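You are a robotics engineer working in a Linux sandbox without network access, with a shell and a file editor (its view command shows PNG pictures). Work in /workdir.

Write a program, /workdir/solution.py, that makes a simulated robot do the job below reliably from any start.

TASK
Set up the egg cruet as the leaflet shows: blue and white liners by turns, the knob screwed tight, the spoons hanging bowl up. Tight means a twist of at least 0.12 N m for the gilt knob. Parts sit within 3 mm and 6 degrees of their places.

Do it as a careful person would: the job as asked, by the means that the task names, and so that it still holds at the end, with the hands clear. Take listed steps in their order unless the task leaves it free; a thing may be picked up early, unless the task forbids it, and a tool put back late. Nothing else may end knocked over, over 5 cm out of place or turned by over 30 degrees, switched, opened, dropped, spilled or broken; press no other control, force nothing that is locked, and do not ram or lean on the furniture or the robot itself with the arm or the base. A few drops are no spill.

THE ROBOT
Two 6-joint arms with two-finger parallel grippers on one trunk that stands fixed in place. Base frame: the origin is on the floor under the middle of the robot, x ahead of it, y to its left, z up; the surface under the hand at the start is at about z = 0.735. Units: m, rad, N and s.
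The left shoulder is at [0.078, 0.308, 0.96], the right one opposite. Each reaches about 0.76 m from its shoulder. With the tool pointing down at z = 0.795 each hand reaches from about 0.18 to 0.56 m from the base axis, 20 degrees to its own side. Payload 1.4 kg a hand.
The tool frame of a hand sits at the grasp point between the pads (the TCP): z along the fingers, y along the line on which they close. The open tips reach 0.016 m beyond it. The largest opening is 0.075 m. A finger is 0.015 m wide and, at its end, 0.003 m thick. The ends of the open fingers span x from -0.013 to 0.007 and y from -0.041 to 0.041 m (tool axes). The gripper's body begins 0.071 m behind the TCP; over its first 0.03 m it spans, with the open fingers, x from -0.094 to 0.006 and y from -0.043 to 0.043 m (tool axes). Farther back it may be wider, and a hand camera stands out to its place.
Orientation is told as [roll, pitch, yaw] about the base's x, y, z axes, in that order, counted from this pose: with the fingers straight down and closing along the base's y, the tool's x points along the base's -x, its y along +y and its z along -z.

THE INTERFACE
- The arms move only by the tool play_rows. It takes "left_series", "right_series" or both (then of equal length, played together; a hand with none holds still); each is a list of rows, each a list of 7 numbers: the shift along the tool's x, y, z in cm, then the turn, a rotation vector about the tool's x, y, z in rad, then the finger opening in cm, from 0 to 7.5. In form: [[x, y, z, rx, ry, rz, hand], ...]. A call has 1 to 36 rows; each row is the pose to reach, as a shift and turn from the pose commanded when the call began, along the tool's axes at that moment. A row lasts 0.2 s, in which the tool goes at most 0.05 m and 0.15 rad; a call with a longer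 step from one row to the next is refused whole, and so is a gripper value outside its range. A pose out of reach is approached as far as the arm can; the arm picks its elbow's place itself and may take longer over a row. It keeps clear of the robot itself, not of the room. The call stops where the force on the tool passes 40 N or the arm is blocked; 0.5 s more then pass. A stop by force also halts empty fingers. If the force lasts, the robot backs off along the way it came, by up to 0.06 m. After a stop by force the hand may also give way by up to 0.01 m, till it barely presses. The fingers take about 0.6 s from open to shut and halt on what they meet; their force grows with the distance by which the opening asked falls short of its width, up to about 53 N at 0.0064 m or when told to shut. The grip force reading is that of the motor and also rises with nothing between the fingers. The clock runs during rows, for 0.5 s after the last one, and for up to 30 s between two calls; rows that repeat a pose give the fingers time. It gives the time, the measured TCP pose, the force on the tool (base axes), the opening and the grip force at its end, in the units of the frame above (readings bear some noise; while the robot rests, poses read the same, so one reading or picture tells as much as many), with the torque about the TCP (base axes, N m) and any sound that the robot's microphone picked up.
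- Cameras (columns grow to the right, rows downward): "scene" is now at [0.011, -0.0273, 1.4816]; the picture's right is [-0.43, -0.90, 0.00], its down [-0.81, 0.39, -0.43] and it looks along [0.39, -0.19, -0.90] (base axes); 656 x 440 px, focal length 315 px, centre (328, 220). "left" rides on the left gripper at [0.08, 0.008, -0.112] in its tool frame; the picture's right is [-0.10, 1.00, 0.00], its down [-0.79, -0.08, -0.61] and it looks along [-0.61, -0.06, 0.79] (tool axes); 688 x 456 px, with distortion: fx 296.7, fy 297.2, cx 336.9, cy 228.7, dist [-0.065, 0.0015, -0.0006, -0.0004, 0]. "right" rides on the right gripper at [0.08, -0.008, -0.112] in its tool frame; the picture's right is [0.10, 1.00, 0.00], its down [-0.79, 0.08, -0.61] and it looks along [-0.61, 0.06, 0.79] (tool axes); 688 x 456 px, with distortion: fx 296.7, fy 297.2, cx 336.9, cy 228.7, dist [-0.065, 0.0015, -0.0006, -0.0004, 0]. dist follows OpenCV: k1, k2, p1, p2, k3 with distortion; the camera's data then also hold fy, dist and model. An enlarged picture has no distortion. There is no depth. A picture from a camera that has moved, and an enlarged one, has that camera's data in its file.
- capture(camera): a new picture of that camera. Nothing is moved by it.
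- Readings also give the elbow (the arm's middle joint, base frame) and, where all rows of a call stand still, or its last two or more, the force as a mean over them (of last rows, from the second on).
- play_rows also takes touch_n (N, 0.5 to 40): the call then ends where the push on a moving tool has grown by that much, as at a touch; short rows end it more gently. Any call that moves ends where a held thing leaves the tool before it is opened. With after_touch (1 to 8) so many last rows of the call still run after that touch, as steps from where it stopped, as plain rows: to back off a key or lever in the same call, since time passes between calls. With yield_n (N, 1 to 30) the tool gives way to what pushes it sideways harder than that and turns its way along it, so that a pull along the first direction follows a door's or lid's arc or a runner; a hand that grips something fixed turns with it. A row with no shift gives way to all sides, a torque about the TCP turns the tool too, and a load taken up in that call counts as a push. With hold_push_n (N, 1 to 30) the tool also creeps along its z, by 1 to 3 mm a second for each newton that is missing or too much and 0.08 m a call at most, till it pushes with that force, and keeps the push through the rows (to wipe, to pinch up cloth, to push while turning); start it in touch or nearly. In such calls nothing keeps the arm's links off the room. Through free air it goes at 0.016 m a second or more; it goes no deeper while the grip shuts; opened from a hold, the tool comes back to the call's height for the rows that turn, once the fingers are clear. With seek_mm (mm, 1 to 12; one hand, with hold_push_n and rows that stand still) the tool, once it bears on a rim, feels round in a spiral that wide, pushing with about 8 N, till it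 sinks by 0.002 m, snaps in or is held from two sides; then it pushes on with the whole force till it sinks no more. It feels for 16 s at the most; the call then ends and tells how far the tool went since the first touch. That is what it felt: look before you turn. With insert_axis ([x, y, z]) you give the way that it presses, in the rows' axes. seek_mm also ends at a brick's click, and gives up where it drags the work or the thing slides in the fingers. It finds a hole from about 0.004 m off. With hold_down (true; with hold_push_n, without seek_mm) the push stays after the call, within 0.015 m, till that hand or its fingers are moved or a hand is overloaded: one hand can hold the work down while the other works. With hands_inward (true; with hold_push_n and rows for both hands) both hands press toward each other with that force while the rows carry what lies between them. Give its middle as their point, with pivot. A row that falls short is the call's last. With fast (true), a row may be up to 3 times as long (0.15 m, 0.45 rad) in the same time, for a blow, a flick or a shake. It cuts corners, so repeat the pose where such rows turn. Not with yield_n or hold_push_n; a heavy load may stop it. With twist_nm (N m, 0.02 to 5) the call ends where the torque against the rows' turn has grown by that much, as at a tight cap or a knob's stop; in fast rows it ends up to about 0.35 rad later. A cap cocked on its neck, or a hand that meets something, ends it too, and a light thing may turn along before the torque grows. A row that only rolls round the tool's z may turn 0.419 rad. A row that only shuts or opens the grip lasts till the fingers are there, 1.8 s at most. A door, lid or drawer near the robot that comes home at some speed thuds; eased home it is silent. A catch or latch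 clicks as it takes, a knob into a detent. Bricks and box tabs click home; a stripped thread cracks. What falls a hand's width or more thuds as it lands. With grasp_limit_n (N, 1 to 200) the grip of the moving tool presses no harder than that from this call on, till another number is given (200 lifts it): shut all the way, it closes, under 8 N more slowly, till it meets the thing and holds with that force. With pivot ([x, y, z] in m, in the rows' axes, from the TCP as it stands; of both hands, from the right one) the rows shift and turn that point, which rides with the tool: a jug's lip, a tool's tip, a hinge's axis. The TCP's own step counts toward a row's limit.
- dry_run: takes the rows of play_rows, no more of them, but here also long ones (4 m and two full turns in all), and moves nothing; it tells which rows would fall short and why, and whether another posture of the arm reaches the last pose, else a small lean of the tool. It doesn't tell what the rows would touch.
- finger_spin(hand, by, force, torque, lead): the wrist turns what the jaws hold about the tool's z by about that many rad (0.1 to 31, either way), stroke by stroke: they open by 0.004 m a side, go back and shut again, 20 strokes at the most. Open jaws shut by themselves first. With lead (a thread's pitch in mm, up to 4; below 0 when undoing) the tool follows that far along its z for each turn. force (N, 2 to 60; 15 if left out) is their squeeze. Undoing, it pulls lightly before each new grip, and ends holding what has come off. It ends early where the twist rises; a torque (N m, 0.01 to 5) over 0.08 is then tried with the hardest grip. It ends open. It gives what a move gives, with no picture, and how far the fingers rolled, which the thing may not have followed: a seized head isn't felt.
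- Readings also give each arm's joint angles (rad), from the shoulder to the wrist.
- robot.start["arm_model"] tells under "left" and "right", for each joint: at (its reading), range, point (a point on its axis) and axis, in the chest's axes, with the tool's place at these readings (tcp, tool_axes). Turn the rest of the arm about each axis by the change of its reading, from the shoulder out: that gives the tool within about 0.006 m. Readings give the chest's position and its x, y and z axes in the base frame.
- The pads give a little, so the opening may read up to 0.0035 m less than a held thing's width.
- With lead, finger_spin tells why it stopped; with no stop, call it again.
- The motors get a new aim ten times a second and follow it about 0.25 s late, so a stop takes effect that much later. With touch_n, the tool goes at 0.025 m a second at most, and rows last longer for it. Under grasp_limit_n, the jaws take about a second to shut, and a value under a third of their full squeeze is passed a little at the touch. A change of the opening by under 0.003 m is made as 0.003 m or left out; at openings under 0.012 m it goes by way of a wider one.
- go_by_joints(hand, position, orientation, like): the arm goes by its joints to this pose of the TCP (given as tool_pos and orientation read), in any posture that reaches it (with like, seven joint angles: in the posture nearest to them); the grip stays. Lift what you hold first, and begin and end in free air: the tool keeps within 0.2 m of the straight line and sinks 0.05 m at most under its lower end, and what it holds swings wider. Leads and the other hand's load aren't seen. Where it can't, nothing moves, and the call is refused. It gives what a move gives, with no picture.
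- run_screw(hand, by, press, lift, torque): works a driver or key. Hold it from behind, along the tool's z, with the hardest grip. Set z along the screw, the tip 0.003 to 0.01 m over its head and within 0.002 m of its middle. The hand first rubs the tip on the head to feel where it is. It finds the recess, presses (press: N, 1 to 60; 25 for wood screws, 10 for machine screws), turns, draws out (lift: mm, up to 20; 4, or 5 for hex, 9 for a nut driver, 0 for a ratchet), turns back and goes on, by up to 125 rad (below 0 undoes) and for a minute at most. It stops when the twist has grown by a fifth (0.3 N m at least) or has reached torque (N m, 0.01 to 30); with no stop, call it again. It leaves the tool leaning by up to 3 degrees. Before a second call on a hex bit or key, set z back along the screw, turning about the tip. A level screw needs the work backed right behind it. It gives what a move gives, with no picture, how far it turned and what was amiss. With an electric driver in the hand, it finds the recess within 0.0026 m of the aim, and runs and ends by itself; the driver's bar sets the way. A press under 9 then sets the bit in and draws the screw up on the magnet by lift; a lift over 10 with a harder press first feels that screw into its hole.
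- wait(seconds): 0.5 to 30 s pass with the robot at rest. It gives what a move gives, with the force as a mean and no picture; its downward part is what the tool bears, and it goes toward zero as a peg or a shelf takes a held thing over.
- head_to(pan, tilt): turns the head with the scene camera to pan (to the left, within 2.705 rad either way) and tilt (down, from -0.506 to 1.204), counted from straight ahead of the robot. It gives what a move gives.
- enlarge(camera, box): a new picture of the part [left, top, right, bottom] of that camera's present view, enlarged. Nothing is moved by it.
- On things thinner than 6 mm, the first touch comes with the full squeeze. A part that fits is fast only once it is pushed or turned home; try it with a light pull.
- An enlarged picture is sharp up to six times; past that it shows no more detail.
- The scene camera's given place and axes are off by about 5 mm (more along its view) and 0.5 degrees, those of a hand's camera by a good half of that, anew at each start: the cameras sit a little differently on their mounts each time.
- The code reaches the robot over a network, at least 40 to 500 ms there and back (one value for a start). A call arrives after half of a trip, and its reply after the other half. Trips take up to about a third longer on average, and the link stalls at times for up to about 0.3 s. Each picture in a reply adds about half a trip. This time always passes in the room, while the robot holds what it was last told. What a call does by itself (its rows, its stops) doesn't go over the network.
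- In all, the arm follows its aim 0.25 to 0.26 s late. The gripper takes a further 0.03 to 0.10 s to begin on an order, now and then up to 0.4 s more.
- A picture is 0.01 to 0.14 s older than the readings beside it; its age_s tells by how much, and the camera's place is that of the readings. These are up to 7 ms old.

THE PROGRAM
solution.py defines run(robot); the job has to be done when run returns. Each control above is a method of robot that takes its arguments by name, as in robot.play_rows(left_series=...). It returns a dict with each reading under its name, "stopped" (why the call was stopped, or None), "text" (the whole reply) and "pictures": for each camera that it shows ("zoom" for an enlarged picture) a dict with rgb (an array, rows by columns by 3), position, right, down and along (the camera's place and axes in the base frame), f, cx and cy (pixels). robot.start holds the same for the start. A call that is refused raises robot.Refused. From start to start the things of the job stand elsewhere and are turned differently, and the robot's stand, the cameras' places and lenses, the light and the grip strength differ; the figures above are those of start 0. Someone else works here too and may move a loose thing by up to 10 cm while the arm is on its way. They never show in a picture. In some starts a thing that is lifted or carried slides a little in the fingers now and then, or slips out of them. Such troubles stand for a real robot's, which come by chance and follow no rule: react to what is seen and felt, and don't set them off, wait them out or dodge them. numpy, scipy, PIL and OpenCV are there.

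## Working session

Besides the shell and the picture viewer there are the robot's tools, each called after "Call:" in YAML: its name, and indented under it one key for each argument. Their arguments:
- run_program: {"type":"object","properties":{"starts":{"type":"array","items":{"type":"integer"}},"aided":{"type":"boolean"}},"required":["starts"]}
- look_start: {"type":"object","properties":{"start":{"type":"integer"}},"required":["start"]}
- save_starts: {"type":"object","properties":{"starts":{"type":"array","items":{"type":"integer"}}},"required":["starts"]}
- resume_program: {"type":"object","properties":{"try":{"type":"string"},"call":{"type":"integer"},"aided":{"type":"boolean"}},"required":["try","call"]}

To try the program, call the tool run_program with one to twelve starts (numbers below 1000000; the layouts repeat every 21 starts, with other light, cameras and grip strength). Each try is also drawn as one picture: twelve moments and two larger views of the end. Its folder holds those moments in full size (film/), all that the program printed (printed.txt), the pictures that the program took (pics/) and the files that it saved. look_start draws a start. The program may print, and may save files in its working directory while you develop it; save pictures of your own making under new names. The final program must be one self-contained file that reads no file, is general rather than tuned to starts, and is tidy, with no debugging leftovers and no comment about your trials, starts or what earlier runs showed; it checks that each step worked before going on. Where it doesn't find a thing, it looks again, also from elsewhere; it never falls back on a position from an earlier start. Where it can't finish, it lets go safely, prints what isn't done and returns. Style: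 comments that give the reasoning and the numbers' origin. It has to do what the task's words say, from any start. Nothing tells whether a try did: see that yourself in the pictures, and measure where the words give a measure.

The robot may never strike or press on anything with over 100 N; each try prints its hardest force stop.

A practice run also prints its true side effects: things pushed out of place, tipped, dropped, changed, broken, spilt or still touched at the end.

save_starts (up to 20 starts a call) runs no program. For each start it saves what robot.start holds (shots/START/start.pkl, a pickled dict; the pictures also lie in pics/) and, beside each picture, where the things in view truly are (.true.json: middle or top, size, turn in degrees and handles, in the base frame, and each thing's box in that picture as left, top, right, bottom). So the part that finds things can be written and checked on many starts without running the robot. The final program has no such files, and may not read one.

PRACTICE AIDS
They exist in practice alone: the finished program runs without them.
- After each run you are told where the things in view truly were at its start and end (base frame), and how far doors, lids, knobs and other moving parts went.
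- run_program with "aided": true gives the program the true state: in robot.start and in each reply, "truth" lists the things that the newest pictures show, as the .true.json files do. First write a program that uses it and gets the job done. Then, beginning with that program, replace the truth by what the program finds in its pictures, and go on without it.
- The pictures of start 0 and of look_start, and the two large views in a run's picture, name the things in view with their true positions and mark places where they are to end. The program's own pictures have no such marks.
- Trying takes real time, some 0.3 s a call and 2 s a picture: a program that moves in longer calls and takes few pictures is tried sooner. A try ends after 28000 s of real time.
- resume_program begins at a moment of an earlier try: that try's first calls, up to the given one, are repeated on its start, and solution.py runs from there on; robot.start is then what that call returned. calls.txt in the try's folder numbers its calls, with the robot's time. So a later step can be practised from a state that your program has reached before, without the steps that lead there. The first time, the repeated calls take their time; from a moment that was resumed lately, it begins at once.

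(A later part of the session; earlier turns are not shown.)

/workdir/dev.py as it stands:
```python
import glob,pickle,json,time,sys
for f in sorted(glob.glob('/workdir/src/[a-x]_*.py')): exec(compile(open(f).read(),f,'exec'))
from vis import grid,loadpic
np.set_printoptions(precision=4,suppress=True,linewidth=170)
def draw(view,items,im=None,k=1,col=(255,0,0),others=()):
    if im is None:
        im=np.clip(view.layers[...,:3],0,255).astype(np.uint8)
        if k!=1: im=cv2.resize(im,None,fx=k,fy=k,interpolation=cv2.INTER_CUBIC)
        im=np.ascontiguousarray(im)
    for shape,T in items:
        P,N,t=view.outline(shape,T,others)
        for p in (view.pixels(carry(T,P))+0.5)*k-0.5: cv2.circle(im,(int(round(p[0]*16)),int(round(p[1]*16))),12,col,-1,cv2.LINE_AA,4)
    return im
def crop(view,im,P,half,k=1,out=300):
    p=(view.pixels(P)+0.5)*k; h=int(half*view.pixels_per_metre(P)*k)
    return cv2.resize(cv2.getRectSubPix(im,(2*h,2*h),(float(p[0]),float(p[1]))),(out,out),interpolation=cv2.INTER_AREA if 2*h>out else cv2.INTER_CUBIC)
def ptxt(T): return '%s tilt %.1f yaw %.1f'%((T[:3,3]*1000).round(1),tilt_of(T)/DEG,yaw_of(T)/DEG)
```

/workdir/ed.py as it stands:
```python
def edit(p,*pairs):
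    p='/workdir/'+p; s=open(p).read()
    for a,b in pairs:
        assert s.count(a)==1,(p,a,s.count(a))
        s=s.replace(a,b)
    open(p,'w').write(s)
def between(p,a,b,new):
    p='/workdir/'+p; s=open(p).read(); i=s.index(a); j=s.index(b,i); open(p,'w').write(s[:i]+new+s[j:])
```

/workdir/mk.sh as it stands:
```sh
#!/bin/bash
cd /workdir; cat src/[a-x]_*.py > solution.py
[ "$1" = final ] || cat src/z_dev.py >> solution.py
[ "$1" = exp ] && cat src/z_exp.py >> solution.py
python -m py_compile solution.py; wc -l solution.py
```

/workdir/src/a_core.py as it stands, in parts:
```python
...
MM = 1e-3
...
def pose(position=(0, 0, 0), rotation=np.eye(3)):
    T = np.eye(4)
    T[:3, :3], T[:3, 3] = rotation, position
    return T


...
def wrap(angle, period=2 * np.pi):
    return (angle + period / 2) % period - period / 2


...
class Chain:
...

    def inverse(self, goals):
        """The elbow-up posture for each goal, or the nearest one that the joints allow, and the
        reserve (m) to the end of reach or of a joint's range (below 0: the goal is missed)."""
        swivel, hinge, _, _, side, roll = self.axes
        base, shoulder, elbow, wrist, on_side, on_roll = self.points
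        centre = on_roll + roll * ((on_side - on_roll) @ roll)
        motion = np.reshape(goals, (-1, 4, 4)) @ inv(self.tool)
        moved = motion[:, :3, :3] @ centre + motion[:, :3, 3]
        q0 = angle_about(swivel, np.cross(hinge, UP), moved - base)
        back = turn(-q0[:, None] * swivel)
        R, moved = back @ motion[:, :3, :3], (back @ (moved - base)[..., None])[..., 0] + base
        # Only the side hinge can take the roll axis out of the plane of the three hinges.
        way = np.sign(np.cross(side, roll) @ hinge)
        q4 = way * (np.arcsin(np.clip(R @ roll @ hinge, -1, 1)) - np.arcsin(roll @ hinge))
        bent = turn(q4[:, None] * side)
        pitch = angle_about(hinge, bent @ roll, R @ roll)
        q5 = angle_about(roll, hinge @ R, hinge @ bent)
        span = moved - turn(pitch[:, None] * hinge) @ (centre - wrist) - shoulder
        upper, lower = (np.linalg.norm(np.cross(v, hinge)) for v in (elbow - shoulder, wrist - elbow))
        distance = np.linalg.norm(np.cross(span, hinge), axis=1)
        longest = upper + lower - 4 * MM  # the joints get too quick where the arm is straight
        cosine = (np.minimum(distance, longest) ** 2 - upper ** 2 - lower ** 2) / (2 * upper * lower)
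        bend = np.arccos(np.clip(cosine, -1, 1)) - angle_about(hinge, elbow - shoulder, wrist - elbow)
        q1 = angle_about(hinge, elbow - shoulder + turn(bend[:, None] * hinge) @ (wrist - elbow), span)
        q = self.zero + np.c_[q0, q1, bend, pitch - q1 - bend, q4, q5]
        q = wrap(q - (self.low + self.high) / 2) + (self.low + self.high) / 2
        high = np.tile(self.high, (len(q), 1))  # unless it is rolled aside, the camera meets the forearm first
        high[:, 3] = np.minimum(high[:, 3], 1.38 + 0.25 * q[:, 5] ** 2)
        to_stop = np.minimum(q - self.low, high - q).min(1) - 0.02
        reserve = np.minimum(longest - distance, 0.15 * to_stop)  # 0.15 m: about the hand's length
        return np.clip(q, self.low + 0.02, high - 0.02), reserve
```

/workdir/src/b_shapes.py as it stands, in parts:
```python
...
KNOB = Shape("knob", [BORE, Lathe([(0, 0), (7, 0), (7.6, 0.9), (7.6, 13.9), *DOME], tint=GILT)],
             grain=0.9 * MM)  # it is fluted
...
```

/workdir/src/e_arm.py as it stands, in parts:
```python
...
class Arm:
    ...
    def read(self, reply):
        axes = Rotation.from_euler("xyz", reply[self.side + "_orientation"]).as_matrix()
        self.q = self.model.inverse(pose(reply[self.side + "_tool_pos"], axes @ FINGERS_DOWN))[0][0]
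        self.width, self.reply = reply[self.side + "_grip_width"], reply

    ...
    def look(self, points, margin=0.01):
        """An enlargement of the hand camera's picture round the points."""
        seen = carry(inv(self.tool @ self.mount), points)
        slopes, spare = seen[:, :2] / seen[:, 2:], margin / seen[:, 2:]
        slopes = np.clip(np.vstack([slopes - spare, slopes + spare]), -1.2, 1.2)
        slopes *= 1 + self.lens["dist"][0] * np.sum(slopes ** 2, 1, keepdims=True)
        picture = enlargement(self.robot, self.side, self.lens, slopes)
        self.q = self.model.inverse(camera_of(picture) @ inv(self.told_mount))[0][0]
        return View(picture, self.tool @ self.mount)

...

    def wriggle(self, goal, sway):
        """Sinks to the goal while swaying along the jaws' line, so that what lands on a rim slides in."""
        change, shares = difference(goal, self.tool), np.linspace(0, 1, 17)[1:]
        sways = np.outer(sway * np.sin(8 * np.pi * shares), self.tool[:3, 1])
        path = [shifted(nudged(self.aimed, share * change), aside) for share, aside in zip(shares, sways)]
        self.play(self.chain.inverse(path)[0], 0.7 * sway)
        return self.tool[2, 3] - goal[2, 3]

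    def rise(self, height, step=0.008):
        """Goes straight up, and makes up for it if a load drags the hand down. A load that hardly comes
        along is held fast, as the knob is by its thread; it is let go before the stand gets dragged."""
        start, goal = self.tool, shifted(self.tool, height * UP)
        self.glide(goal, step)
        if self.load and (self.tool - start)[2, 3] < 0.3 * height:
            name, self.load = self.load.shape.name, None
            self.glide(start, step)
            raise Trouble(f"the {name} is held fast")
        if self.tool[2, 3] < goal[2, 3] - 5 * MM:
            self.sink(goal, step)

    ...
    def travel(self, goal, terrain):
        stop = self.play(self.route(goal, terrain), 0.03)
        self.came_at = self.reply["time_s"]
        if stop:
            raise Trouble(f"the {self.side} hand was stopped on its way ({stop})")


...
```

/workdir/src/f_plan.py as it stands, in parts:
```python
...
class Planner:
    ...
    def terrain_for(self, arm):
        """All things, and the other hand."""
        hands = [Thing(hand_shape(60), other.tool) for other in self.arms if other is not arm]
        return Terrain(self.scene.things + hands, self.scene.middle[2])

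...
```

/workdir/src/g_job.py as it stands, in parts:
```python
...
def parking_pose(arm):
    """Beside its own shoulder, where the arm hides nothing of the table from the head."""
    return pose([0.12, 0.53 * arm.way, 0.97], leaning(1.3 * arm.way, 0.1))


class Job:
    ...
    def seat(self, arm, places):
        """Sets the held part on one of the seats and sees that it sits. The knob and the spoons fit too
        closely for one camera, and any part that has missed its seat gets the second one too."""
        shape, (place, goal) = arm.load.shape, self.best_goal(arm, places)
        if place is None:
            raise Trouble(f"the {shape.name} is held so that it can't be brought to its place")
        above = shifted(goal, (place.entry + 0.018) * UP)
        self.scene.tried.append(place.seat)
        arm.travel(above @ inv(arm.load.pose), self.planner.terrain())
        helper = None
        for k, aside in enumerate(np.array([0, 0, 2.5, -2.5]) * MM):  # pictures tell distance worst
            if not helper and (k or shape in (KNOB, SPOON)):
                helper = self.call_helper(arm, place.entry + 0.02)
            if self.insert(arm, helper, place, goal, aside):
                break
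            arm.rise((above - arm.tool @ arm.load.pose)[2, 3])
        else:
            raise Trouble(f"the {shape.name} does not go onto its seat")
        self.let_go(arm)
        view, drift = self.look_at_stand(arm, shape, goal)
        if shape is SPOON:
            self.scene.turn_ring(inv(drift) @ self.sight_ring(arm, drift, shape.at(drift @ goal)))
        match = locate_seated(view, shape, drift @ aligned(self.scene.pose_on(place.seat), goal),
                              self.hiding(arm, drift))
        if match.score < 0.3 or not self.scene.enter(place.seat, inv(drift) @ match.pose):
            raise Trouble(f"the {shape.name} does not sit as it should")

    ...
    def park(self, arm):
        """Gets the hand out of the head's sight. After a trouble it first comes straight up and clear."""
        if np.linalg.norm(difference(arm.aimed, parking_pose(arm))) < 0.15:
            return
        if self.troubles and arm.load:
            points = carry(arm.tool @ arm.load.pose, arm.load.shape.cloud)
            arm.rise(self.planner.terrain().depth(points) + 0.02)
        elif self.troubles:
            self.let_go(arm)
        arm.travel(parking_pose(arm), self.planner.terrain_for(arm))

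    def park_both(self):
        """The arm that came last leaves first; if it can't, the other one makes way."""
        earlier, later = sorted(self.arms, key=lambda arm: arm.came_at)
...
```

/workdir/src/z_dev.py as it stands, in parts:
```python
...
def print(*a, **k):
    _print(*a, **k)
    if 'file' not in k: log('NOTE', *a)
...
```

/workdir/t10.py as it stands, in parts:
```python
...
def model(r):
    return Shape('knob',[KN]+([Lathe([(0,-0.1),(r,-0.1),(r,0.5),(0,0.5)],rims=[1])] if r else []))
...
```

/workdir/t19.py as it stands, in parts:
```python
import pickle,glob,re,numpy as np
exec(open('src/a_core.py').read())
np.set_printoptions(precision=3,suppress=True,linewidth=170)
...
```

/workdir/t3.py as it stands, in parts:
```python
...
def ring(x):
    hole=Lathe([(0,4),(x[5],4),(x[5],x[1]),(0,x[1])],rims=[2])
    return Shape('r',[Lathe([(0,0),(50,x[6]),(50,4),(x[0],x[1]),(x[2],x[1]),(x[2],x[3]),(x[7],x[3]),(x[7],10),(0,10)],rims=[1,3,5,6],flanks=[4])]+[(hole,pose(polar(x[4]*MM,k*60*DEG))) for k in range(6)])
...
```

```bash
cd /workdir && python - <<'E'
from ed import *
between('src/a_core.py', '    def inverse(self, goals):', '        swivel, hinge', '''    def postures(self, goals, spare=0.0):
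        """The elbow-up posture for each goal, with the arm at least `spare` (m) short of being straight,
        and how much farther it might reach."""
''')
s = open('/workdir/src/a_core.py').read()
i = s.index('        q = wrap(q - (self.low')
s = s[:i] + '''        return wrap(q - (self.low + self.high) / 2) + (self.low + self.high) / 2, longest - distance

    def inverse(self, goals):
        """The posture for each goal, or the nearest one that the joints allow, and the reserve (m) to
        the end of reach or of a joint's range (below 0: the goal is missed)."""
        q, farther = self.postures(goals, 4 * MM)  # the joints get too quick where the arm is straight
        low, high = self.low + 0.02, np.tile(self.high - 0.02, (len(q), 1))
        # Unless the hand is rolled aside, its camera meets the forearm before the wrist's range ends.
        high[:, 3] = np.minimum(high[:, 3], 1.36 + 0.25 * q[:, 5] ** 2)
        to_stop = 0.15 * np.minimum(q - low, high - q).min(1)  # 0.15 m: about the hand's length
        return np.clip(q, low, high), np.minimum(farther, to_stop)
'''
s = s.replace("        longest = upper + lower - 4 * MM  # the joints get too quick where the arm is straight\n", "        longest = upper + lower - spare\n")
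open('/workdir/src/a_core.py', 'w').write(s)
edit('src/e_arm.py', ('self.model.inverse(pose(reply', 'self.model.postures(pose(reply'), ('self.model.inverse(camera_of', 'self.model.postures(camera_of'))
between('src/e_arm.py', '    def wriggle', '    def rise', '')
edit('src/g_job.py', ('''        helper = None
        for k, aside in enumerate(np.array([0, 0, 2.5, -2.5]) * MM):  # pictures tell distance worst
''', '''        # Pictures tell distance worst, so later tries go nearer and farther. A pitched hand gives way
        # forward when its load bears; the knob is aimed short, so that this slides it into the ring.
        helper, asides = None, (np.array([0, 0, -2, 2]) - 1.7 * (shape is KNOB)) * MM
        for k, aside in enumerate(asides):
'''),
('''        arm.travel(parking_pose(arm), self.planner.terrain_for(arm))
''', '''        arm.travel(parking_pose(arm), self.planner.terrain_for(arm))
        if not arm.load and np.abs(arm.q - arm.aim).max() > 0.02:  # twice what friction leaves in free air:
            arm.aim, arm.lead = arm.q, 0.0  # the robot counts its rows from another pose than was thought
'''))
E
./mk.sh; cat feas.py | head -40; cat t36.py | head -40; python - <<'E'
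import pickle, glob, numpy as np
m = []
for f in sorted(glob.glob('/workdir/runs/02[56]*/lag.pkl')):
    for n, side, aim, lead, q, r, F, load in pickle.load(open(f, 'rb')):
        if not r and not load and abs(abs(aim[0]) - 1.35) < 0.1 and abs(aim[2] - 1.9) < 0.1 and abs(aim[1]) < 0.15: m.append(np.abs(q - aim).max())
print(len(m), np.percentile(m, [50, 90, 99, 100]))
E
```

```text
2168 solution.py
from dev import *
class R: pass
def layout(s):
    tr=json.load(open(glob.glob(f'shots/{s}/pics/*scene.true.json')[0]))['things']
    for f in glob.glob(f'shots/{s}/pics/*.true.json'):
        for t in json.load(open(f))['things']:
            if not any(np.allclose(t['centre'],u['centre']) for u in tr): tr.append(t)
    try: tr=pickle.load(open(f'runs/008_start{s}/log.pkl','rb'))[0]['truth']
    except: pass
    sp=min([t['centre'] for t in tr if t['name']=='egg spoon'],key=lambda c:c[1]); S=pose([sp[0]-0.129,sp[1]-0.11,0.759])
    r=R(); r.start=pickle.load(open(f'shots/{s}/start.pkl','rb'))
    sc=Scene(r); sc.stand=Thing(STAND,S); sc.rack=Thing(RACK,pose([sp[0],sp[1]+0.125,0.743])); sc.middle=S[:3,3]+MAT*UP
    sc.things+=[sc.stand,sc.rack]+[Thing(SPOON,sc.rack.pose@p,sc.rack) for p in SLOT_PLACES]
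    for t in tr:
        sh={'silver':CUP,'blue':BLUE_LINER,'white':WHITE_LINER,'spoon':RING}.get(t['name'].split()[0])
        if sh: sc.things.append(Thing(sh,pose([*t['centre'][:2],t['foot_top_z'][0]+(0.005 if t['tilt'] else 0)],turn((t['yaw']+30)*DEG*UP))))
    return sc,[Arm(r,'left'),Arm(r,'right')]
def desc(p):
    turn_=yaw_of(p.grip@pose(rotation=FINGERS_DOWN))/DEG
    return '%s%+.0f%s/%.1f%s'%(p.arm.side[0],np.arctan2(p.grip[2,0]*-1,-p.grip[2,2])/DEG,'y%.0f'%turn_ if p.thing.shape is SPOON else '',p.cost,'' if p.place.seat else '*')
def seat_all(sc,steps):
    for seats in steps:
        for seat in seats:
            l=sc.loose(seat.shape)
            if l: sc.things.remove(l[0])
            sc.things.append(Thing(seat.shape,sc.stand.pose@seat.place,sc.stand,seat))
if __name__=='__main__':
  for s in map(int,sys.argv[2:]):
    t0=time.time(); sc,arms=layout(s); P=Planner(sc,arms); out=[]
    for k,seats in enumerate(STEPS):
        if str(k) not in sys.argv[1]: seat_all(sc,[seats]); continue
        out.append('|')
        while sc.open_seats(seats):
            try: p=P.next_move(sc.open_seats(seats),0)
            except Trouble as e: out.append(str(e)); break
            out.append(desc(p)); p.thing.pose=p.place.pose; p.thing.seat=p.place.seat; p.thing.host=sc.stand if p.place.seat else None
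    print(s,sc.stand.pose[:2,3].round(2),' '.join(out),'%.0fs'%(time.time()-t0),flush=True)
from emu import *
from types import SimpleNamespace as NS
def arms_of(S): 
    st=pickle.load(open(f'shots/{S}/start.pkl','rb')); r=NS(start=st); return [Arm(r,s) for s in ('left','right')]
if __name__=='__main__':
    sc=fixtures('025_start1'); sc.survey(); P=Planner(sc,arms_of(1)); ends=[P.costs_at(CUP,g) for g in P.places(STEPS[0])]
    for t in sc.loose(CUP):
        st=P.costs_at(CUP,P.place_of(t)); c=move_costs(CUP,[st],ends)[0]; print(ptxt(t.pose),c.round(1),st.min(), P.detour(t,st,ends).cost if c.min()>4 else '')
    for t in sc.loose(SPOON): print(ptxt(t.pose))
248 [0.00707888 0.0114357  0.01651914 0.01871377]
```

```bash
cd /workdir && python - <<'E'
from ed import *
edit('src/g_job.py', ("> 0.02:  # twice what friction leaves in free air:", "> 0.03:  # three times what friction leaves:"))
E
./mk.sh; export OMP_NUM_THREADS=1 OPENBLAS_NUM_THREADS=1; (python feas.py 0124 0 1 2 3 4 5 6 7 8 9 > /tmp/f1.txt 2>&1 &) ; python feas.py 0124 10 11 12 13 14 15 16 17 18 19 > /tmp/f2.txt 2>&1; sleep 20; cat /tmp/f1.txt /tmp/f2.txt | cut -c1-330
```

```text
2168 solution.py
0 [ 0.37 -0.2 ] | r-5/0.1 r-0/0.1 r-5/0.1 r+5/0.1 r-0/0.1 l+45/1.3 | r-0/0.1 r-0/0.1 l+25/0.2 r+10/0.2 r+5/0.1 r-10/0.2 | r+5/0.1 | l+40y-90/1.2 l+35y-90/1.5 r+30y75/1.6 r+35y60/1.8 r+25y75/1.2 r+15y75/1.1 12s
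1 [ 0.42 -0.  ] | l-0/0.1 l+35/0.4 r-5/0.1 r+40/0.6 r+15/0.1 l+25/1.3 | r-0/0.1 r+15/0.1 l+5/0.1 l+5/0.1 r+10/0.1 l+20/0.2 | r+15/0.1 | l+25y0/2.2 l+20y60/1.3 l+30y75/1.0 l+30y-75/0.9 l+25y-75/1.0 l+30y60/1.2 12s
2 [ 0.42 -0.15] | r-0/0.1 r+30/0.3 r-0/0.1 r+20/0.1 r+5/0.1 r-5/0.1 | r-0/0.1 l+20/0.1 r+10/0.1 r+5/0.1 r+30/0.3 l+35/0.4 | r+10/0.1 | r+35y75/2.3 l+45y-75/1.4 r+50y90/2.7 l+40y-75/1.2 l+35y-75/1.5 r+40y60/1.7 14s
3 [ 0.37 -0.05] | r-5/0.1 r-0/0.1 l-0/0.1 l+30/0.4 r+20/0.1 l+20/0.3 | l-0/0.1 l+15/0.1 r+10/0.1 r-0/0.1 r+5/0.1 l+25/0.2 | r+10/0.1 | l+15y90/0.9 l+20y-90/0.8 l+30y75/1.1 l+30y-90/0.9 r+35y75/1.8 l+30y75/0.9 17s
4 [ 0.42 -0.2 ] | r+5/0.1 l+25/0.2 r+20/0.2 r+10/0.1 r-5/0.1 r-0/0.1 | r+5/0.1 r+5/0.1 r+15/0.1 r+20/0.2 l+30/0.3 r+15/0.1 | r+35/0.4 | r+30y75/2.1 l+45y-75/1.6 l+40y-75/1.7 r+45y0/2.5 r+35y60/1.8 r+30y0/1.5 13s
5 [ 0.42 -0.15] | r-0/0.1 r+30/0.4 r+5/0.1 r+25/0.2 l+25/0.2 l+30/0.3 | r-0/0.1 r+20/0.2 r+15/0.1 l+25/0.2 r-0/0.2 r+30/0.5 | r+25/0.2 | r+35y75/2.3 l+45y-75/1.4 r+50y90/2.7 l+40y-75/1.2 l+35y-75/1.5 r+40y60/1.7 11s
6 [ 0.37 -0.05] | l-0/0.1 r-0/0.2 r-0/0.1 r+5/0.0 l+5/0.3 l+25/0.4 | r-0/0.1 r+10/0.1 l-0/0.1 l+10/0.1 l+30/0.3 r-0/0.1 | r+15/0.1 | l+15y90/0.9 l+25y75/1.1 r+35y75/1.8 l+30y75/1.1 l+30y-90/0.9 l+20y-75/0.8 14s
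7 [ 0.42 -0.15] | r-0/0.1 r+10/0.1 r-0/0.1 r+20/0.2 l+25/0.2 l+30/0.4 | r-0/0.1 r+10/0.1 l+20/0.2 r+15/0.1 r-0/0.1 l+25/0.2 | r+30/0.3 | r+35y75/2.3 l+45y-75/1.4 r+50y90/2.7 l+40y-75/1.2 l+35y-75/1.5 r+40y60/1.7 14s
8 [ 0.37 -0.05] | l-0/0.1 l-0/0.1 r-0/0.1 l-0/0.2 r+15/0.1 r-0/0.1 | l+15/0.1 l+5/0.1 l+30/0.3 r+5/0.1 r+10/0.1 r-0/0.1 | r+5/0.1 | l+15y90/0.9 l+20y-90/0.8 l+30y75/1.1 l+30y-90/0.9 r+35y75/1.8 l+30y75/0.9 15s
9 [ 0.37 -0.05] | l+10/0.2 r+10/0.1 r+15/0.2 r-0/0.1 l+15/0.2 r-0/0.2 | l+35/0.3 l+15/0.1 r-0/0.1 r-0/0.1 r+10/0.1 l-5/0.2 | r+10/0.1 | l+15y90/0.9 l+25y75/1.1 r+35y75/1.8 l+30y75/1.1 l+30y-90/0.9 l+20y-75/0.8 16s
10 [ 0.42 -0.05] | r+30/0.3 r+5/0.1 r+15/0.2 l+15/0.2 l-0/0.2 l-0/0.2 | l+20/0.2 r+5/0.1 r+10/0.1 l+5/0.1 r+10/0.1 l+25/0.3 | r+25/0.2 | r+45y75/2.4 l+25y75/1.3 l+25y-75/1.6 l+35y60/1.5 l+25y-75/0.9 l+30y-75/0.9 11s
11 [ 0.42 -0.1 ] | l-0/0.1 l-0/0.1 r-10/0.2 r-0/0.1 r+20/0.2 r-0/0.2 | r-0/0.1 r+5/0.1 l+10/0.1 r+10/0.1 l+25/0.2 r+15/0.3 | r+25/0.3 | r+45y0/2.4 l+35y-75/1.1 l+30y-75/1.1 l+45y60/1.6 l+25y0/1.4 l+40y-75/1.8 13s
12 [ 0.32 -0.15] | r-10/0.2 r-5/0.1 r+5/0.1 r-0/0.1 r-0/0.1 r+10/0.5 | r-0/0.1 r+10/0.1 r-0/0.1 l+10/0.2 l+20/0.3 r-0/0.2 | r+10/0.2 | l+35y-90/1.0 r+30y90/1.6 l+25y-90/0.9 r-0y-75/0.8 r+35y75/0.9 r+15y75/0.9 15s
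13 [ 0.42 -0.05] | l-0/0.1 l+35/0.4 r+15/0.2 r-0/0.1 r+10/0.1 l+30/1.1 | r+20/0.2 l+10/0.1 l+10/0.1 r+10/0.1 r-0/0.1 r+10/0.2 | r+10/0.1 | r+45y75/2.4 l+25y75/1.3 l+25y-75/1.6 l+35y60/1.5 l+25y-75/0.9 l+30y-75/0.9 14s
14 [ 0.47 -0.1 ] | l+15/0.1 r-10/0.2 r-0/0.1 r+15/0.1 r+25/0.3 r+15/0.2 | l+20/0.2 l+40/0.5 r+15/0.1 r+5/0.1 r+15/0.1 l+25/0.2 | r+25/0.2 | l+50y-60/3.6 l+45y0/2.7 r+45y0/2.3 l+40y-60/1.3 l+40y-60/1.3 l+35y0/1.5 13s
15 [ 0.42 -0.05] | l+10/0.1 l-0/0.1 l+10/0.3 r-5/0.1 r+10/0.1 l+30/1.1 | r-0/0.1 r+15/0.1 l+10/0.1 r+10/0.1 l+5/0.2 l+25/0.3 | r+20/0.2 | r+45y75/2.4 l+25y75/1.3 l+25y-75/1.6 l+35y60/1.5 l+25y-75/0.9 l+30y-75/0.9 11s
16 [ 0.42 -0.15] | r+10/0.1 r-5/0.1 r-5/0.1 l+20/0.1 r+10/0.2 l+25/0.5 | r-0/0.1 r+5/0.1 r+15/0.1 l+25/0.2 l+25/0.2 r+5/0.2 | r+15/0.1 | r+35y75/2.3 l+45y-75/1.4 r+50y90/2.7 l+40y-75/1.2 l+35y-75/1.5 r+40y60/1.7 12s
17 [ 0.37 -0.  ] | r-5/0.1 l-0/0.1 r+10/0.2 l-0/0.1 r-0/0.1 l+5/0.2 | r+5/0.1 r+10/0.1 l+10/0.1 l-0/0.1 r+5/0.1 l+15/0.1 | r+10/0.1 | l+40y-75/1.6 l+15y90/0.8 l+10y90/1.1 l+15y-90/0.8 l+30y-90/0.8 l+20y75/0.8 16s
18 [ 0.37 -0.  ] | l-0/0.1 l-0/0.1 r+20/0.2 r-0/0.1 r-5/0.3 l-0/0.1 | l-0/0.1 r-0/0.1 r+10/0.1 l+10/0.1 r+5/0.1 l+15/0.2 | r+15/0.1 | l+40y-75/1.5 l+15y90/0.8 l+10y90/1.1 l+15y-90/0.8 l+30y-90/0.8 l+20y75/0.8 17s
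19 [ 0.42 -0.  ] | l-0/0.1 r-0/0.1 r-0/0.1 r+15/0.1 l+25/0.5 l+35/0.6 | l-0/0.1 l+35/0.4 r+5/0.1 r+10/0.1 l-5/0.3 r+20/0.2 | r+30/0.3 | l+25y0/2.2 l+20y60/1.3 l+30y75/1.0 l+30y-75/0.9 l+25y-75/1.0 l+30y60/1.2 16s
```

```bash
cd /workdir && export OMP_NUM_THREADS=1 OPENBLAS_NUM_THREADS=1; timeout 560 python emu.py 008 025 2>&1 | cut -c1-200 | tail -24
```

```text
008_start0 18s 23 pics knob [array([ 481., -504.,  752.])]
008_start1 20s 33 pics knob [array([ 562., -314.,  750.])]
008_start11 26s 38 pics knob [array([ 506., -424.,  753.])]
008_start12 15s 20 pics knob [array([ 492., -465.,  762.])]
008_start14 15s 22 pics knob [array([ 623., -423.,  748.])]
008_start16 12s 20 pics knob [array([ 691., -474.,  753.])]
008_start17 15s 22 pics knob [array([ 448., -300.,  760.])]
008_start19 22s 25 pics knob [array([ 548., -337.,  768.])]
008_start2 25s 35 pics knob [array([ 640., -430.,  748.])]
008_start3 19s 23 pics knob [array([ 547., -356.,  755.])]
008_start5 18s 22 pics knob [array([ 575., -483.,  743.])]
008_start7 26s 28 pics knob [array([ 668., -437.,  748.])]
025_start0 18s 22 pics knob [array([ 481., -504.,  753.])]
025_start1 26s 28 pics knob [array([ 560., -314.,  744.])]
025_start2 23s 30 pics knob [array([ 639., -429.,  750.])]
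025_start5 20s 21 pics knob [array([ 574., -483.,  743.])]
```

Call:
run_program:
  starts: [7,9,10,11,13,16,17,19]

```text
start 7: the program ran to its end; ended at 2335 s after 905 calls; force stops 0; side effects: none; picture: runs/029_start7/film.png
truly, at the start (base frame, m): silver egg cup middle [0.491, -0.003, 0.764], turned -82.0 degrees; blue china liner middle [0.386, 0.038, 0.76], turned -178.0 degrees; silver egg cup middle [0.498, -0.376, 0.764], turned 56.0 degrees; white china liner middle [0.425, 0.099, 0.76], turned -90.0 degrees; silver egg cup middle [0.297, 0.029, 0.764], turned 116.0 degrees; blue china liner middle [0.479, 0.161, 0.76], turned 92.0 degrees; silver egg cup middle [0.329, -0.304, 0.764], turned 134.0 degrees; white china liner middle [0.434, -0.301, 0.76], turned 56.0 degrees; silver egg cup middle [0.487, 0.236, 0.764], turned 85.0 degrees; blue china liner middle [0.4, -0.385, 0.76], turned 5.0 degrees; silver egg cup middle [0.311, -0.47, 0.764], turned 151.0 degrees; white china liner middle [0.484, -0.48, 0.76], turned 94.0 degrees; spoon ring middle [0.632, -0.318, 0.75], turned 169.0 degrees; egg spoon middle [0.549, -0.043, 0.798], turned -90.0 degrees; egg spoon middle [0.549, 0.007, 0.798], turned -90.0 degrees; egg spoon middle [0.549, 0.057, 0.798], turned -90.0 degrees
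truly, at the end (base frame, m): silver egg cup middle [0.354, -0.114, 0.78], turned -82.0 degrees; blue china liner middle [0.487, -0.113, 0.8], turned 151.0 degrees; silver egg cup middle [0.489, -0.192, 0.78], turned 56.0 degrees; white china liner middle [0.422, -0.074, 0.8], turned -75.0 degrees; silver egg cup middle [0.488, -0.114, 0.78], turned 103.0 degrees; blue china liner middle [0.353, -0.113, 0.8], turned 62.0 degrees; silver egg cup middle [0.352, -0.192, 0.78], turned 104.0 degrees; white china liner middle [0.488, -0.192, 0.8], turned 131.0 degrees; silver egg cup middle [0.421, -0.074, 0.78], turned 43.0 degrees; blue china liner middle [0.421, -0.232, 0.8], turned -10.0 degrees; silver egg cup middle [0.421, -0.231, 0.78], turned 151.0 degrees; white china liner middle [0.353, -0.193, 0.8], turned 124.0 degrees; spoon ring middle [0.421, -0.153, 0.852], turned -149.0 degrees; egg spoon middle [0.461, -0.152, 0.832], turned -88.0 degrees; egg spoon middle [0.441, -0.187, 0.832], turned -88.0 degrees; egg spoon middle [0.441, -0.118, 0.832], turned 158.0 degrees
Trying again: the cup has slipped out of the fingers.
The cruet is set up.

start 9: the program ran to its end; ended at 1933 s after 860 calls; force stops 0; side effects: none; picture: runs/029_start9/film.png
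truly, at the start (base frame, m): silver egg cup middle [0.253, 0.12, 0.764], turned -4.0 degrees; blue china liner middle [0.378, 0.099, 0.76], turned 109.0 degrees; silver egg cup middle [0.285, -0.314, 0.764], turned -56.0 degrees; white china liner middle [0.447, 0.232, 0.76], turned 104.0 degrees; silver egg cup middle [0.285, 0.199, 0.764], turned -90.0 degrees; blue china liner middle [0.35, 0.295, 0.76], turned 157.0 degrees; silver egg cup middle [0.538, -0.383, 0.764], turned 6.0 degrees; white china liner middle [0.365, -0.226, 0.76], turned 108.0 degrees; silver egg cup middle [0.378, 0.169, 0.764], turned 86.0 degrees; blue china liner middle [0.387, -0.32, 0.76], turned -57.0 degrees; silver egg cup middle [0.306, -0.388, 0.764], turned 1.0 degrees; white china liner middle [0.375, -0.387, 0.76], turned -90.0 degrees; spoon ring middle [0.527, -0.262, 0.752], turned 107.0 degrees; egg spoon middle [0.499, 0.057, 0.798], turned -90.0 degrees; egg spoon middle [0.499, 0.107, 0.798], turned -90.0 degrees; egg spoon middle [0.499, 0.157, 0.798], turned -90.0 degrees
truly, at the end (base frame, m): silver egg cup middle [0.371, 0.026, 0.78], turned 10.0 degrees; blue china liner middle [0.439, -0.015, 0.8], turned 48.0 degrees; silver egg cup middle [0.439, -0.092, 0.78], turned -177.0 degrees; white china liner middle [0.371, 0.025, 0.8], turned 45.0 degrees; silver egg cup middle [0.303, -0.013, 0.78], turned 150.0 degrees; blue china liner middle [0.303, -0.013, 0.8], turned 143.0 degrees; silver egg cup middle [0.302, -0.092, 0.78], turned 52.0 degrees; white china liner middle [0.438, -0.093, 0.8], turned 153.0 degrees; silver egg cup middle [0.439, -0.014, 0.78], turned 147.0 degrees; blue china liner middle [0.371, -0.131, 0.8], turned -177.0 degrees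; silver egg cup middle [0.37, -0.13, 0.78], turned -59.0 degrees; white china liner middle [0.302, -0.092, 0.8], turned -60.0 degrees; spoon ring middle [0.371, -0.053, 0.852], turned 151.0 degrees; egg spoon middle [0.392, -0.088, 0.832], turned -63.0 degrees; egg spoon middle [0.352, -0.088, 0.832], turned -30.0 degrees; egg spoon middle [0.331, -0.054, 0.832], turned -92.0 degrees
The cruet is set up.

start 10: the program did not end by itself; ended at 35 s after 42 calls; force stops 0; side effects: none; picture: runs/029_start10/film.png
truly, at the start (base frame, m): silver egg cup middle [0.323, 0.094, 0.764], turned -70.0 degrees; blue china liner middle [0.425, 0.117, 0.76], turned -90.0 degrees; silver egg cup middle [0.59, -0.068, 0.764], turned -171.0 degrees; white china liner middle [0.482, 0.225, 0.76], turned 94.0 degrees; silver egg cup middle [0.353, 0.169, 0.764], turned 127.0 degrees; blue china liner middle [0.397, 0.262, 0.76], turned -104.0 degrees; silver egg cup middle [0.335, -0.305, 0.764], turned -90.0 degrees; white china liner middle [0.496, -0.245, 0.76], turned 86.0 degrees; silver egg cup middle [0.353, 0.33, 0.764], turned 162.0 degrees; blue china liner middle [0.41, -0.344, 0.76], turned -83.0 degrees; silver egg cup middle [0.352, -0.2, 0.764], turned -15.0 degrees; white china liner middle [0.475, -0.388, 0.76], turned -55.0 degrees; spoon ring middle [0.606, -0.192, 0.752], turned -112.0 degrees; egg spoon middle [0.549, 0.057, 0.798], turned -90.0 degrees; egg spoon middle [0.549, 0.107, 0.798], turned -90.0 degrees; egg spoon middle [0.549, 0.157, 0.798], turned -90.0 degrees
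truly, at the end (base frame, m): silver egg cup middle [0.323, 0.094, 0.764], turned -70.0 degrees; blue china liner middle [0.425, 0.117, 0.76], turned -90.0 degrees; silver egg cup middle [0.59, -0.068, 0.764], turned -171.0 degrees; white china liner middle [0.482, 0.225, 0.76], turned 94.0 degrees; silver egg cup middle [0.353, 0.169, 0.764], turned 127.0 degrees; blue china liner middle [0.397, 0.262, 0.76], turned -104.0 degrees; silver egg cup middle [0.335, -0.305, 0.764], turned -90.0 degrees; white china liner middle [0.496, -0.245, 0.76], turned 86.0 degrees; silver egg cup middle [0.353, 0.33, 0.764], turned 162.0 degrees; blue china liner middle [0.41, -0.344, 0.76], turned -83.0 degrees; silver egg cup middle [0.352, -0.2, 0.764], turned -15.0 degrees; white china liner middle [0.475, -0.388, 0.76], turned -55.0 degrees; spoon ring middle [0.606, -0.192, 0.752], turned -112.0 degrees; egg spoon middle [0.549, 0.057, 0.798], turned -90.0 degrees; egg spoon middle [0.549, 0.107, 0.798], turned -90.0 degrees; egg spoon middle [0.549, 0.157, 0.798], turned -90.0 degrees

start 11: the program ran to its end; ended at 663 s after 329 calls; force stops 0; side effects: none; picture: runs/029_start11/film.png
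truly, at the start (base frame, m): silver egg cup middle [0.335, 0.067, 0.764], turned -90.0 degrees; blue china liner middle [0.409, 0.048, 0.76], turned 11.0 degrees; silver egg cup middle [0.579, -0.206, 0.764], turned 35.0 degrees; white china liner middle [0.47, 0.159, 0.76], turned 157.0 degrees; silver egg cup middle [0.386, 0.156, 0.764], turned 175.0 degrees; blue china liner middle [0.386, 0.257, 0.76], turned 51.0 degrees; silver egg cup middle [0.291, -0.334, 0.764], turned -142.0 degrees; white china liner middle [0.37, -0.283, 0.76], turned -33.0 degrees; silver egg cup middle [0.297, 0.249, 0.764], turned 7.0 degrees; blue china liner middle [0.425, -0.355, 0.76], turned -90.0 degrees; silver egg cup middle [0.321, -0.433, 0.764], turned 153.0 degrees; white china liner middle [0.425, -0.437, 0.76], turned -90.0 degrees; spoon ring middle [0.613, -0.349, 0.752], turned -42.0 degrees; egg spoon middle [0.549, 0.007, 0.798], turned -90.0 degrees; egg spoon middle [0.549, 0.057, 0.798], turned -90.0 degrees; egg spoon middle [0.549, 0.107, 0.798], turned -90.0 degrees
truly, at the end (base frame, m): silver egg cup middle [0.329, 0.001, 0.764], turned -91.0 degrees; blue china liner middle [0.409, 0.048, 0.76], turned 11.0 degrees; silver egg cup middle [0.353, -0.142, 0.78], turned 65.0 degrees; white china liner middle [0.47, 0.159, 0.76], turned 157.0 degrees; silver egg cup middle [0.421, -0.025, 0.78], turned -119.0 degrees; blue china liner middle [0.386, 0.257, 0.76], turned 51.0 degrees; silver egg cup middle [0.332, 0.116, 0.763], turned -125.0 degrees; white china liner middle [0.37, -0.283, 0.76], turned -33.0 degrees; silver egg cup middle [0.352, -0.064, 0.78], turned -128.0 degrees; blue china liner middle [0.425, -0.355, 0.76], turned -90.0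 degrees; silver egg cup middle [0.321, -0.433, 0.764], turned 153.0 degrees; white china liner middle [0.425, -0.437, 0.76], turned -90.0 degrees; spoon ring middle [0.613, -0.349, 0.752], turned -42.0 degrees; egg spoon middle [0.549, 0.007, 0.798], turned -90.0 degrees; egg spoon middle [0.549, 0.057, 0.798], turned -90.0 degrees; egg spoon middle [0.549, 0.107, 0.798], turned -90.0 degrees
Trying again: the cup is not where it was.
Trying again: the cup does not sit as it should.
Trying again: the cup is not where it seemed to be.
Trying again: the cup is not where it seemed to be.
Trying again: the right arm has not got as far as it should.
Trying again: the right arm has not got as far as it should.
Trying again: the right arm has not got as far as it should.
Trying again: the right arm has not got as far as it should.
Trying again: the right arm has not got as far as it should.
Not finished: the right arm has not got as far as it should.
Not in place: 3 x cup, 3 x blue liner, 3 x white liner, 1 x ring, 1 x knob, 6 x spoon
The knob is not screwed tight.

start 13: the program ran to its end; ended at 2342 s after 864 calls; force stops 0; side effects: none; picture: runs/029_start13/film.png
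truly, at the start (base frame, m): silver egg cup middle [0.633, 0.151, 0.756], turned 7.0 degrees; blue china liner middle [0.313, 0.141, 0.76], turned -87.0 degrees; silver egg cup middle [0.376, -0.39, 0.764], turned 145.0 degrees; white china liner middle [0.433, 0.218, 0.76], turned -55.0 degrees; silver egg cup middle [0.497, 0.302, 0.764], turned 8.0 degrees; blue china liner middle [0.402, 0.337, 0.76], turned 93.0 degrees; silver egg cup middle [0.292, -0.286, 0.764], turned 164.0 degrees; white china liner middle [0.398, -0.213, 0.76], turned -177.0 degrees; silver egg cup middle [0.295, 0.209, 0.764], turned 123.0 degrees; blue china liner middle [0.425, -0.305, 0.76], turned -90.0 degrees; silver egg cup middle [0.291, -0.377, 0.764], turned -2.0 degrees; white china liner middle [0.447, -0.359, 0.76], turned -2.0 degrees; spoon ring middle [0.52, -0.263, 0.752], turned -89.0 degrees; egg spoon middle [0.549, 0.057, 0.798], turned -90.0 degrees; egg spoon middle [0.549, 0.107, 0.798], turned -90.0 degrees; egg spoon middle [0.549, 0.157, 0.798], turned -90.0 degrees
truly, at the end (base frame, m): silver egg cup middle [0.488, -0.015, 0.78], turned 37.0 degrees; blue china liner middle [0.488, -0.016, 0.8], turned -148.0 degrees; silver egg cup middle [0.487, -0.093, 0.78], turned 144.0 degrees; white china liner middle [0.421, 0.023, 0.8], turned -146.0 degrees; silver egg cup middle [0.353, -0.014, 0.78], turned -36.0 degrees; blue china liner middle [0.353, -0.014, 0.8], turned 97.0 degrees; silver egg cup middle [0.352, -0.093, 0.78], turned -76.0 degrees; white china liner middle [0.487, -0.094, 0.8], turned 106.0 degrees; silver egg cup middle [0.421, 0.024, 0.78], turned -118.0 degrees; blue china liner middle [0.419, -0.132, 0.8], turned -121.0 degrees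; silver egg cup middle [0.42, -0.132, 0.78], turned -30.0 degrees; white china liner middle [0.352, -0.092, 0.8], turned 88.0 degrees; spoon ring middle [0.42, -0.054, 0.852], turned -92.0 degrees; egg spoon middle [0.44, -0.089, 0.832], turned -64.0 degrees; egg spoon middle [0.401, -0.019, 0.832], turned -152.0 degrees; egg spoon middle [0.399, -0.088, 0.832], turned -33.0 degrees
The cruet is set up.

start 16: the program ran to its end; ended at 2330 s after 849 calls; force stops 0; side effects: none; picture: runs/029_start16/film.png
truly, at the start (base frame, m): silver egg cup middle [0.309, 0.005, 0.764], turned -121.0 degrees; blue china liner middle [0.443, -0.004, 0.76], turned 136.0 degrees; silver egg cup middle [0.308, -0.323, 0.764], turned 107.0 degrees; white china liner middle [0.478, 0.12, 0.76], turned -147.0 degrees; silver egg cup middle [0.376, 0.182, 0.764], turned -154.0 degrees; blue china liner middle [0.471, 0.215, 0.76], turned 18.0 degrees; silver egg cup middle [0.271, -0.398, 0.76], turned 114.0 degrees; white china liner middle [0.445, -0.344, 0.76], turned 86.0 degrees; silver egg cup middle [0.63, 0.241, 0.756], turned 29.0 degrees; blue china liner middle [0.425, -0.405, 0.76], turned -90.0 degrees; silver egg cup middle [0.324, -0.466, 0.764], turned -169.0 degrees; white china liner middle [0.425, -0.487, 0.76], turned -90.0 degrees; spoon ring middle [0.563, -0.344, 0.752], turned 104.0 degrees; egg spoon middle [0.549, -0.043, 0.798], turned -90.0 degrees; egg spoon middle [0.549, 0.007, 0.798], turned -90.0 degrees; egg spoon middle [0.549, 0.057, 0.798], turned -90.0 degrees
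truly, at the end (base frame, m): silver egg cup middle [0.488, -0.114, 0.78], turned -152.0 degrees; blue china liner middle [0.488, -0.114, 0.8], turned 70.0 degrees; silver egg cup middle [0.353, -0.193, 0.78], turned 92.0 degrees; white china liner middle [0.421, -0.075, 0.8], turned 138.0 degrees; silver egg cup middle [0.352, -0.113, 0.78], turned -157.0 degrees; blue china liner middle [0.353, -0.113, 0.8], turned 3.0 degrees; white china liner middle [0.488, -0.192, 0.8], turned 87.0 degrees; silver egg cup middle [0.421, -0.075, 0.78], turned -17.0 degrees; blue china liner middle [0.421, -0.231, 0.8], turned -60.0 degrees; silver egg cup middle [0.42, -0.231, 0.78], turned 177.0 degrees; white china liner middle [0.353, -0.193, 0.8], turned -45.0 degrees; spoon ring middle [0.421, -0.153, 0.852], turned 151.0 degrees; egg spoon middle [0.461, -0.152, 0.832], turned -88.0 degrees; egg spoon middle [0.442, -0.187, 0.832], turned 3.0 degrees; egg spoon middle [0.403, -0.188, 0.832], turned -29.0 degrees; egg spoon middle [0.381, -0.155, 0.832], turned -91.0 degrees
Trying again: the blue liner is not where it was.
The cruet is set up.

start 17: the program ran to its end; ended at 2347 s after 858 calls; force stops 0; side effects: none; picture: runs/029_start17/film.png
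truly, at the start (base frame, m): silver egg cup middle [0.331, 0.166, 0.764], turned 22.0 degrees; blue china liner middle [0.397, 0.179, 0.76], turned 179.0 degrees; silver egg cup middle [0.308, -0.186, 0.764], turned -60.0 degrees; white china liner middle [0.412, 0.267, 0.76], turned 179.0 degrees; silver egg cup middle [0.283, 0.239, 0.764], turned 146.0 degrees; blue china liner middle [0.398, 0.356, 0.76], turned 46.0 degrees; silver egg cup middle [0.221, -0.205, 0.76], turned 95.0 degrees; white china liner middle [0.391, -0.163, 0.76], turned 50.0 degrees; silver egg cup middle [0.259, 0.316, 0.764], turned -145.0 degrees; blue china liner middle [0.375, -0.255, 0.76], turned -90.0 degrees; silver egg cup middle [0.285, -0.337, 0.764], turned -90.0 degrees; white china liner middle [0.375, -0.337, 0.76], turned -90.0 degrees; spoon ring middle [0.553, -0.297, 0.752], turned 83.0 degrees; egg spoon middle [0.499, 0.107, 0.798], turned -90.0 degrees; egg spoon middle [0.499, 0.157, 0.798], turned -90.0 degrees; egg spoon middle [0.499, 0.207, 0.798], turned -90.0 degrees
truly, at the end (base frame, m): silver egg cup middle [0.437, 0.036, 0.78], turned 37.0 degrees; blue china liner middle [0.304, 0.037, 0.8], turned 134.0 degrees; silver egg cup middle [0.303, 0.036, 0.78], turned 14.0 degrees; white china liner middle [0.371, 0.074, 0.8], turned -78.0 degrees; silver egg cup middle [0.437, -0.042, 0.78], turned -140.0 degrees; blue china liner middle [0.438, 0.036, 0.8], turned -45.0 degrees; silver egg cup middle [0.37, -0.081, 0.78], turned 80.0 degrees; white china liner middle [0.438, -0.043, 0.8], turned 65.0 degrees; silver egg cup middle [0.371, 0.075, 0.78], turned -160.0 degrees; blue china liner middle [0.37, -0.08, 0.8], turned -120.0 degrees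; silver egg cup middle [0.303, -0.042, 0.78], turned 75.0 degrees; white china liner middle [0.304, -0.042, 0.8], turned -2.0 degrees; spoon ring middle [0.37, -0.004, 0.852], turned 147.0 degrees; egg spoon middle [0.349, -0.037, 0.832], turned -36.0 degrees; egg spoon middle [0.331, -0.002, 0.832], turned -95.0 degrees; egg spoon middle [0.411, -0.006, 0.832], turned 92.0 degrees
Trying again: the white liner is not where it was.
The cruet is set up.

start 19: the program ran to its end; ended at 2118 s after 829 calls; force stops 0; side effects: none; picture: runs/029_start19/film.png
truly, at the start (base frame, m): silver egg cup middle [0.3, 0.159, 0.764], turned -115.0 degrees; blue china liner middle [0.464, 0.14, 0.76], turned 73.0 degrees; silver egg cup middle [0.305, -0.193, 0.764], turned 165.0 degrees; white china liner middle [0.363, 0.235, 0.76], turned -17.0 degrees; silver egg cup middle [0.622, 0.372, 0.761], turned 43.0 degrees; blue china liner middle [0.497, 0.282, 0.76], turned 139.0 degrees; silver egg cup middle [0.364, -0.265, 0.764], turned -10.0 degrees; white china liner middle [0.425, -0.173, 0.76], turned -90.0 degrees; silver egg cup middle [0.501, 0.351, 0.764], turned -105.0 degrees; blue china liner middle [0.442, -0.268, 0.76], turned -105.0 degrees; silver egg cup middle [0.335, -0.337, 0.764], turned -90.0 degrees; white china liner middle [0.425, -0.337, 0.76], turned -90.0 degrees; spoon ring middle [0.624, -0.14, 0.751], turned 6.0 degrees; egg spoon middle [0.549, 0.107, 0.798], turned -90.0 degrees; egg spoon middle [0.549, 0.157, 0.798], turned -90.0 degrees; egg spoon middle [0.549, 0.207, 0.798], turned -90.0 degrees
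truly, at the end (base frame, m): silver egg cup middle [0.353, 0.037, 0.78], turned -55.0 degrees; blue china liner middle [0.352, 0.036, 0.8], turned 118.0 degrees; silver egg cup middle [0.353, -0.042, 0.78], turned -76.0 degrees; white china liner middle [0.422, 0.075, 0.8], turned -91.0 degrees; silver egg cup middle [0.489, 0.036, 0.78], turned -18.0 degrees; blue china liner middle [0.489, 0.036, 0.8], turned 78.0 degrees; silver egg cup middle [0.488, -0.043, 0.78], turned -116.0 degrees; white china liner middle [0.489, -0.043, 0.8], turned -15.0 degrees; silver egg cup middle [0.421, 0.075, 0.78], turned 180.0 degrees; blue china liner middle [0.42, -0.081, 0.8], turned -105.0 degrees; silver egg cup middle [0.42, -0.081, 0.78], turned 0.0 degrees; white china liner middle [0.353, -0.042, 0.8], turned 15.0 degrees; spoon ring middle [0.42, -0.004, 0.852], turned 30.0 degrees; egg spoon middle [0.381, -0.004, 0.832], turned -93.0 degrees; egg spoon middle [0.401, -0.039, 0.832], turned -35.0 degrees; egg spoon middle [0.442, -0.039, 0.832], turned -61.0 degrees
The cruet is set up.
```

```bash
cd /workdir; ls runs/029_start10; cat runs/029_start10/printed.txt; cat runs/029_start10/log.txt | cut -c1-200 | tail; tail -8 runs/029_start10/calls.txt | cut -c1-200
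```

```text
calls.txt
film
film.png
log.txt
pics
printed.txt
solution.py
[  1     4]   travel r err [-0.9 -0.1  1.1] [-0.3  0.2 -0.1] F [0.0, -1.2, 2.3] w 74.9 
[  2     5]   travel l err [0.  0.1 0.1] [ 0.1  0.2 -0.3] F [1.0, 2.2, 1.3] w 74.9 
[ 20    23] LAST
35 23.9 s enlarge
36 24.2 s enlarge
37 27.5 s enlarge
38 28.5 s enlarge
39 29.4 s enlarge
40 30.4 s enlarge
41 34.1 s enlarge
42 34.8 s enlarge
```

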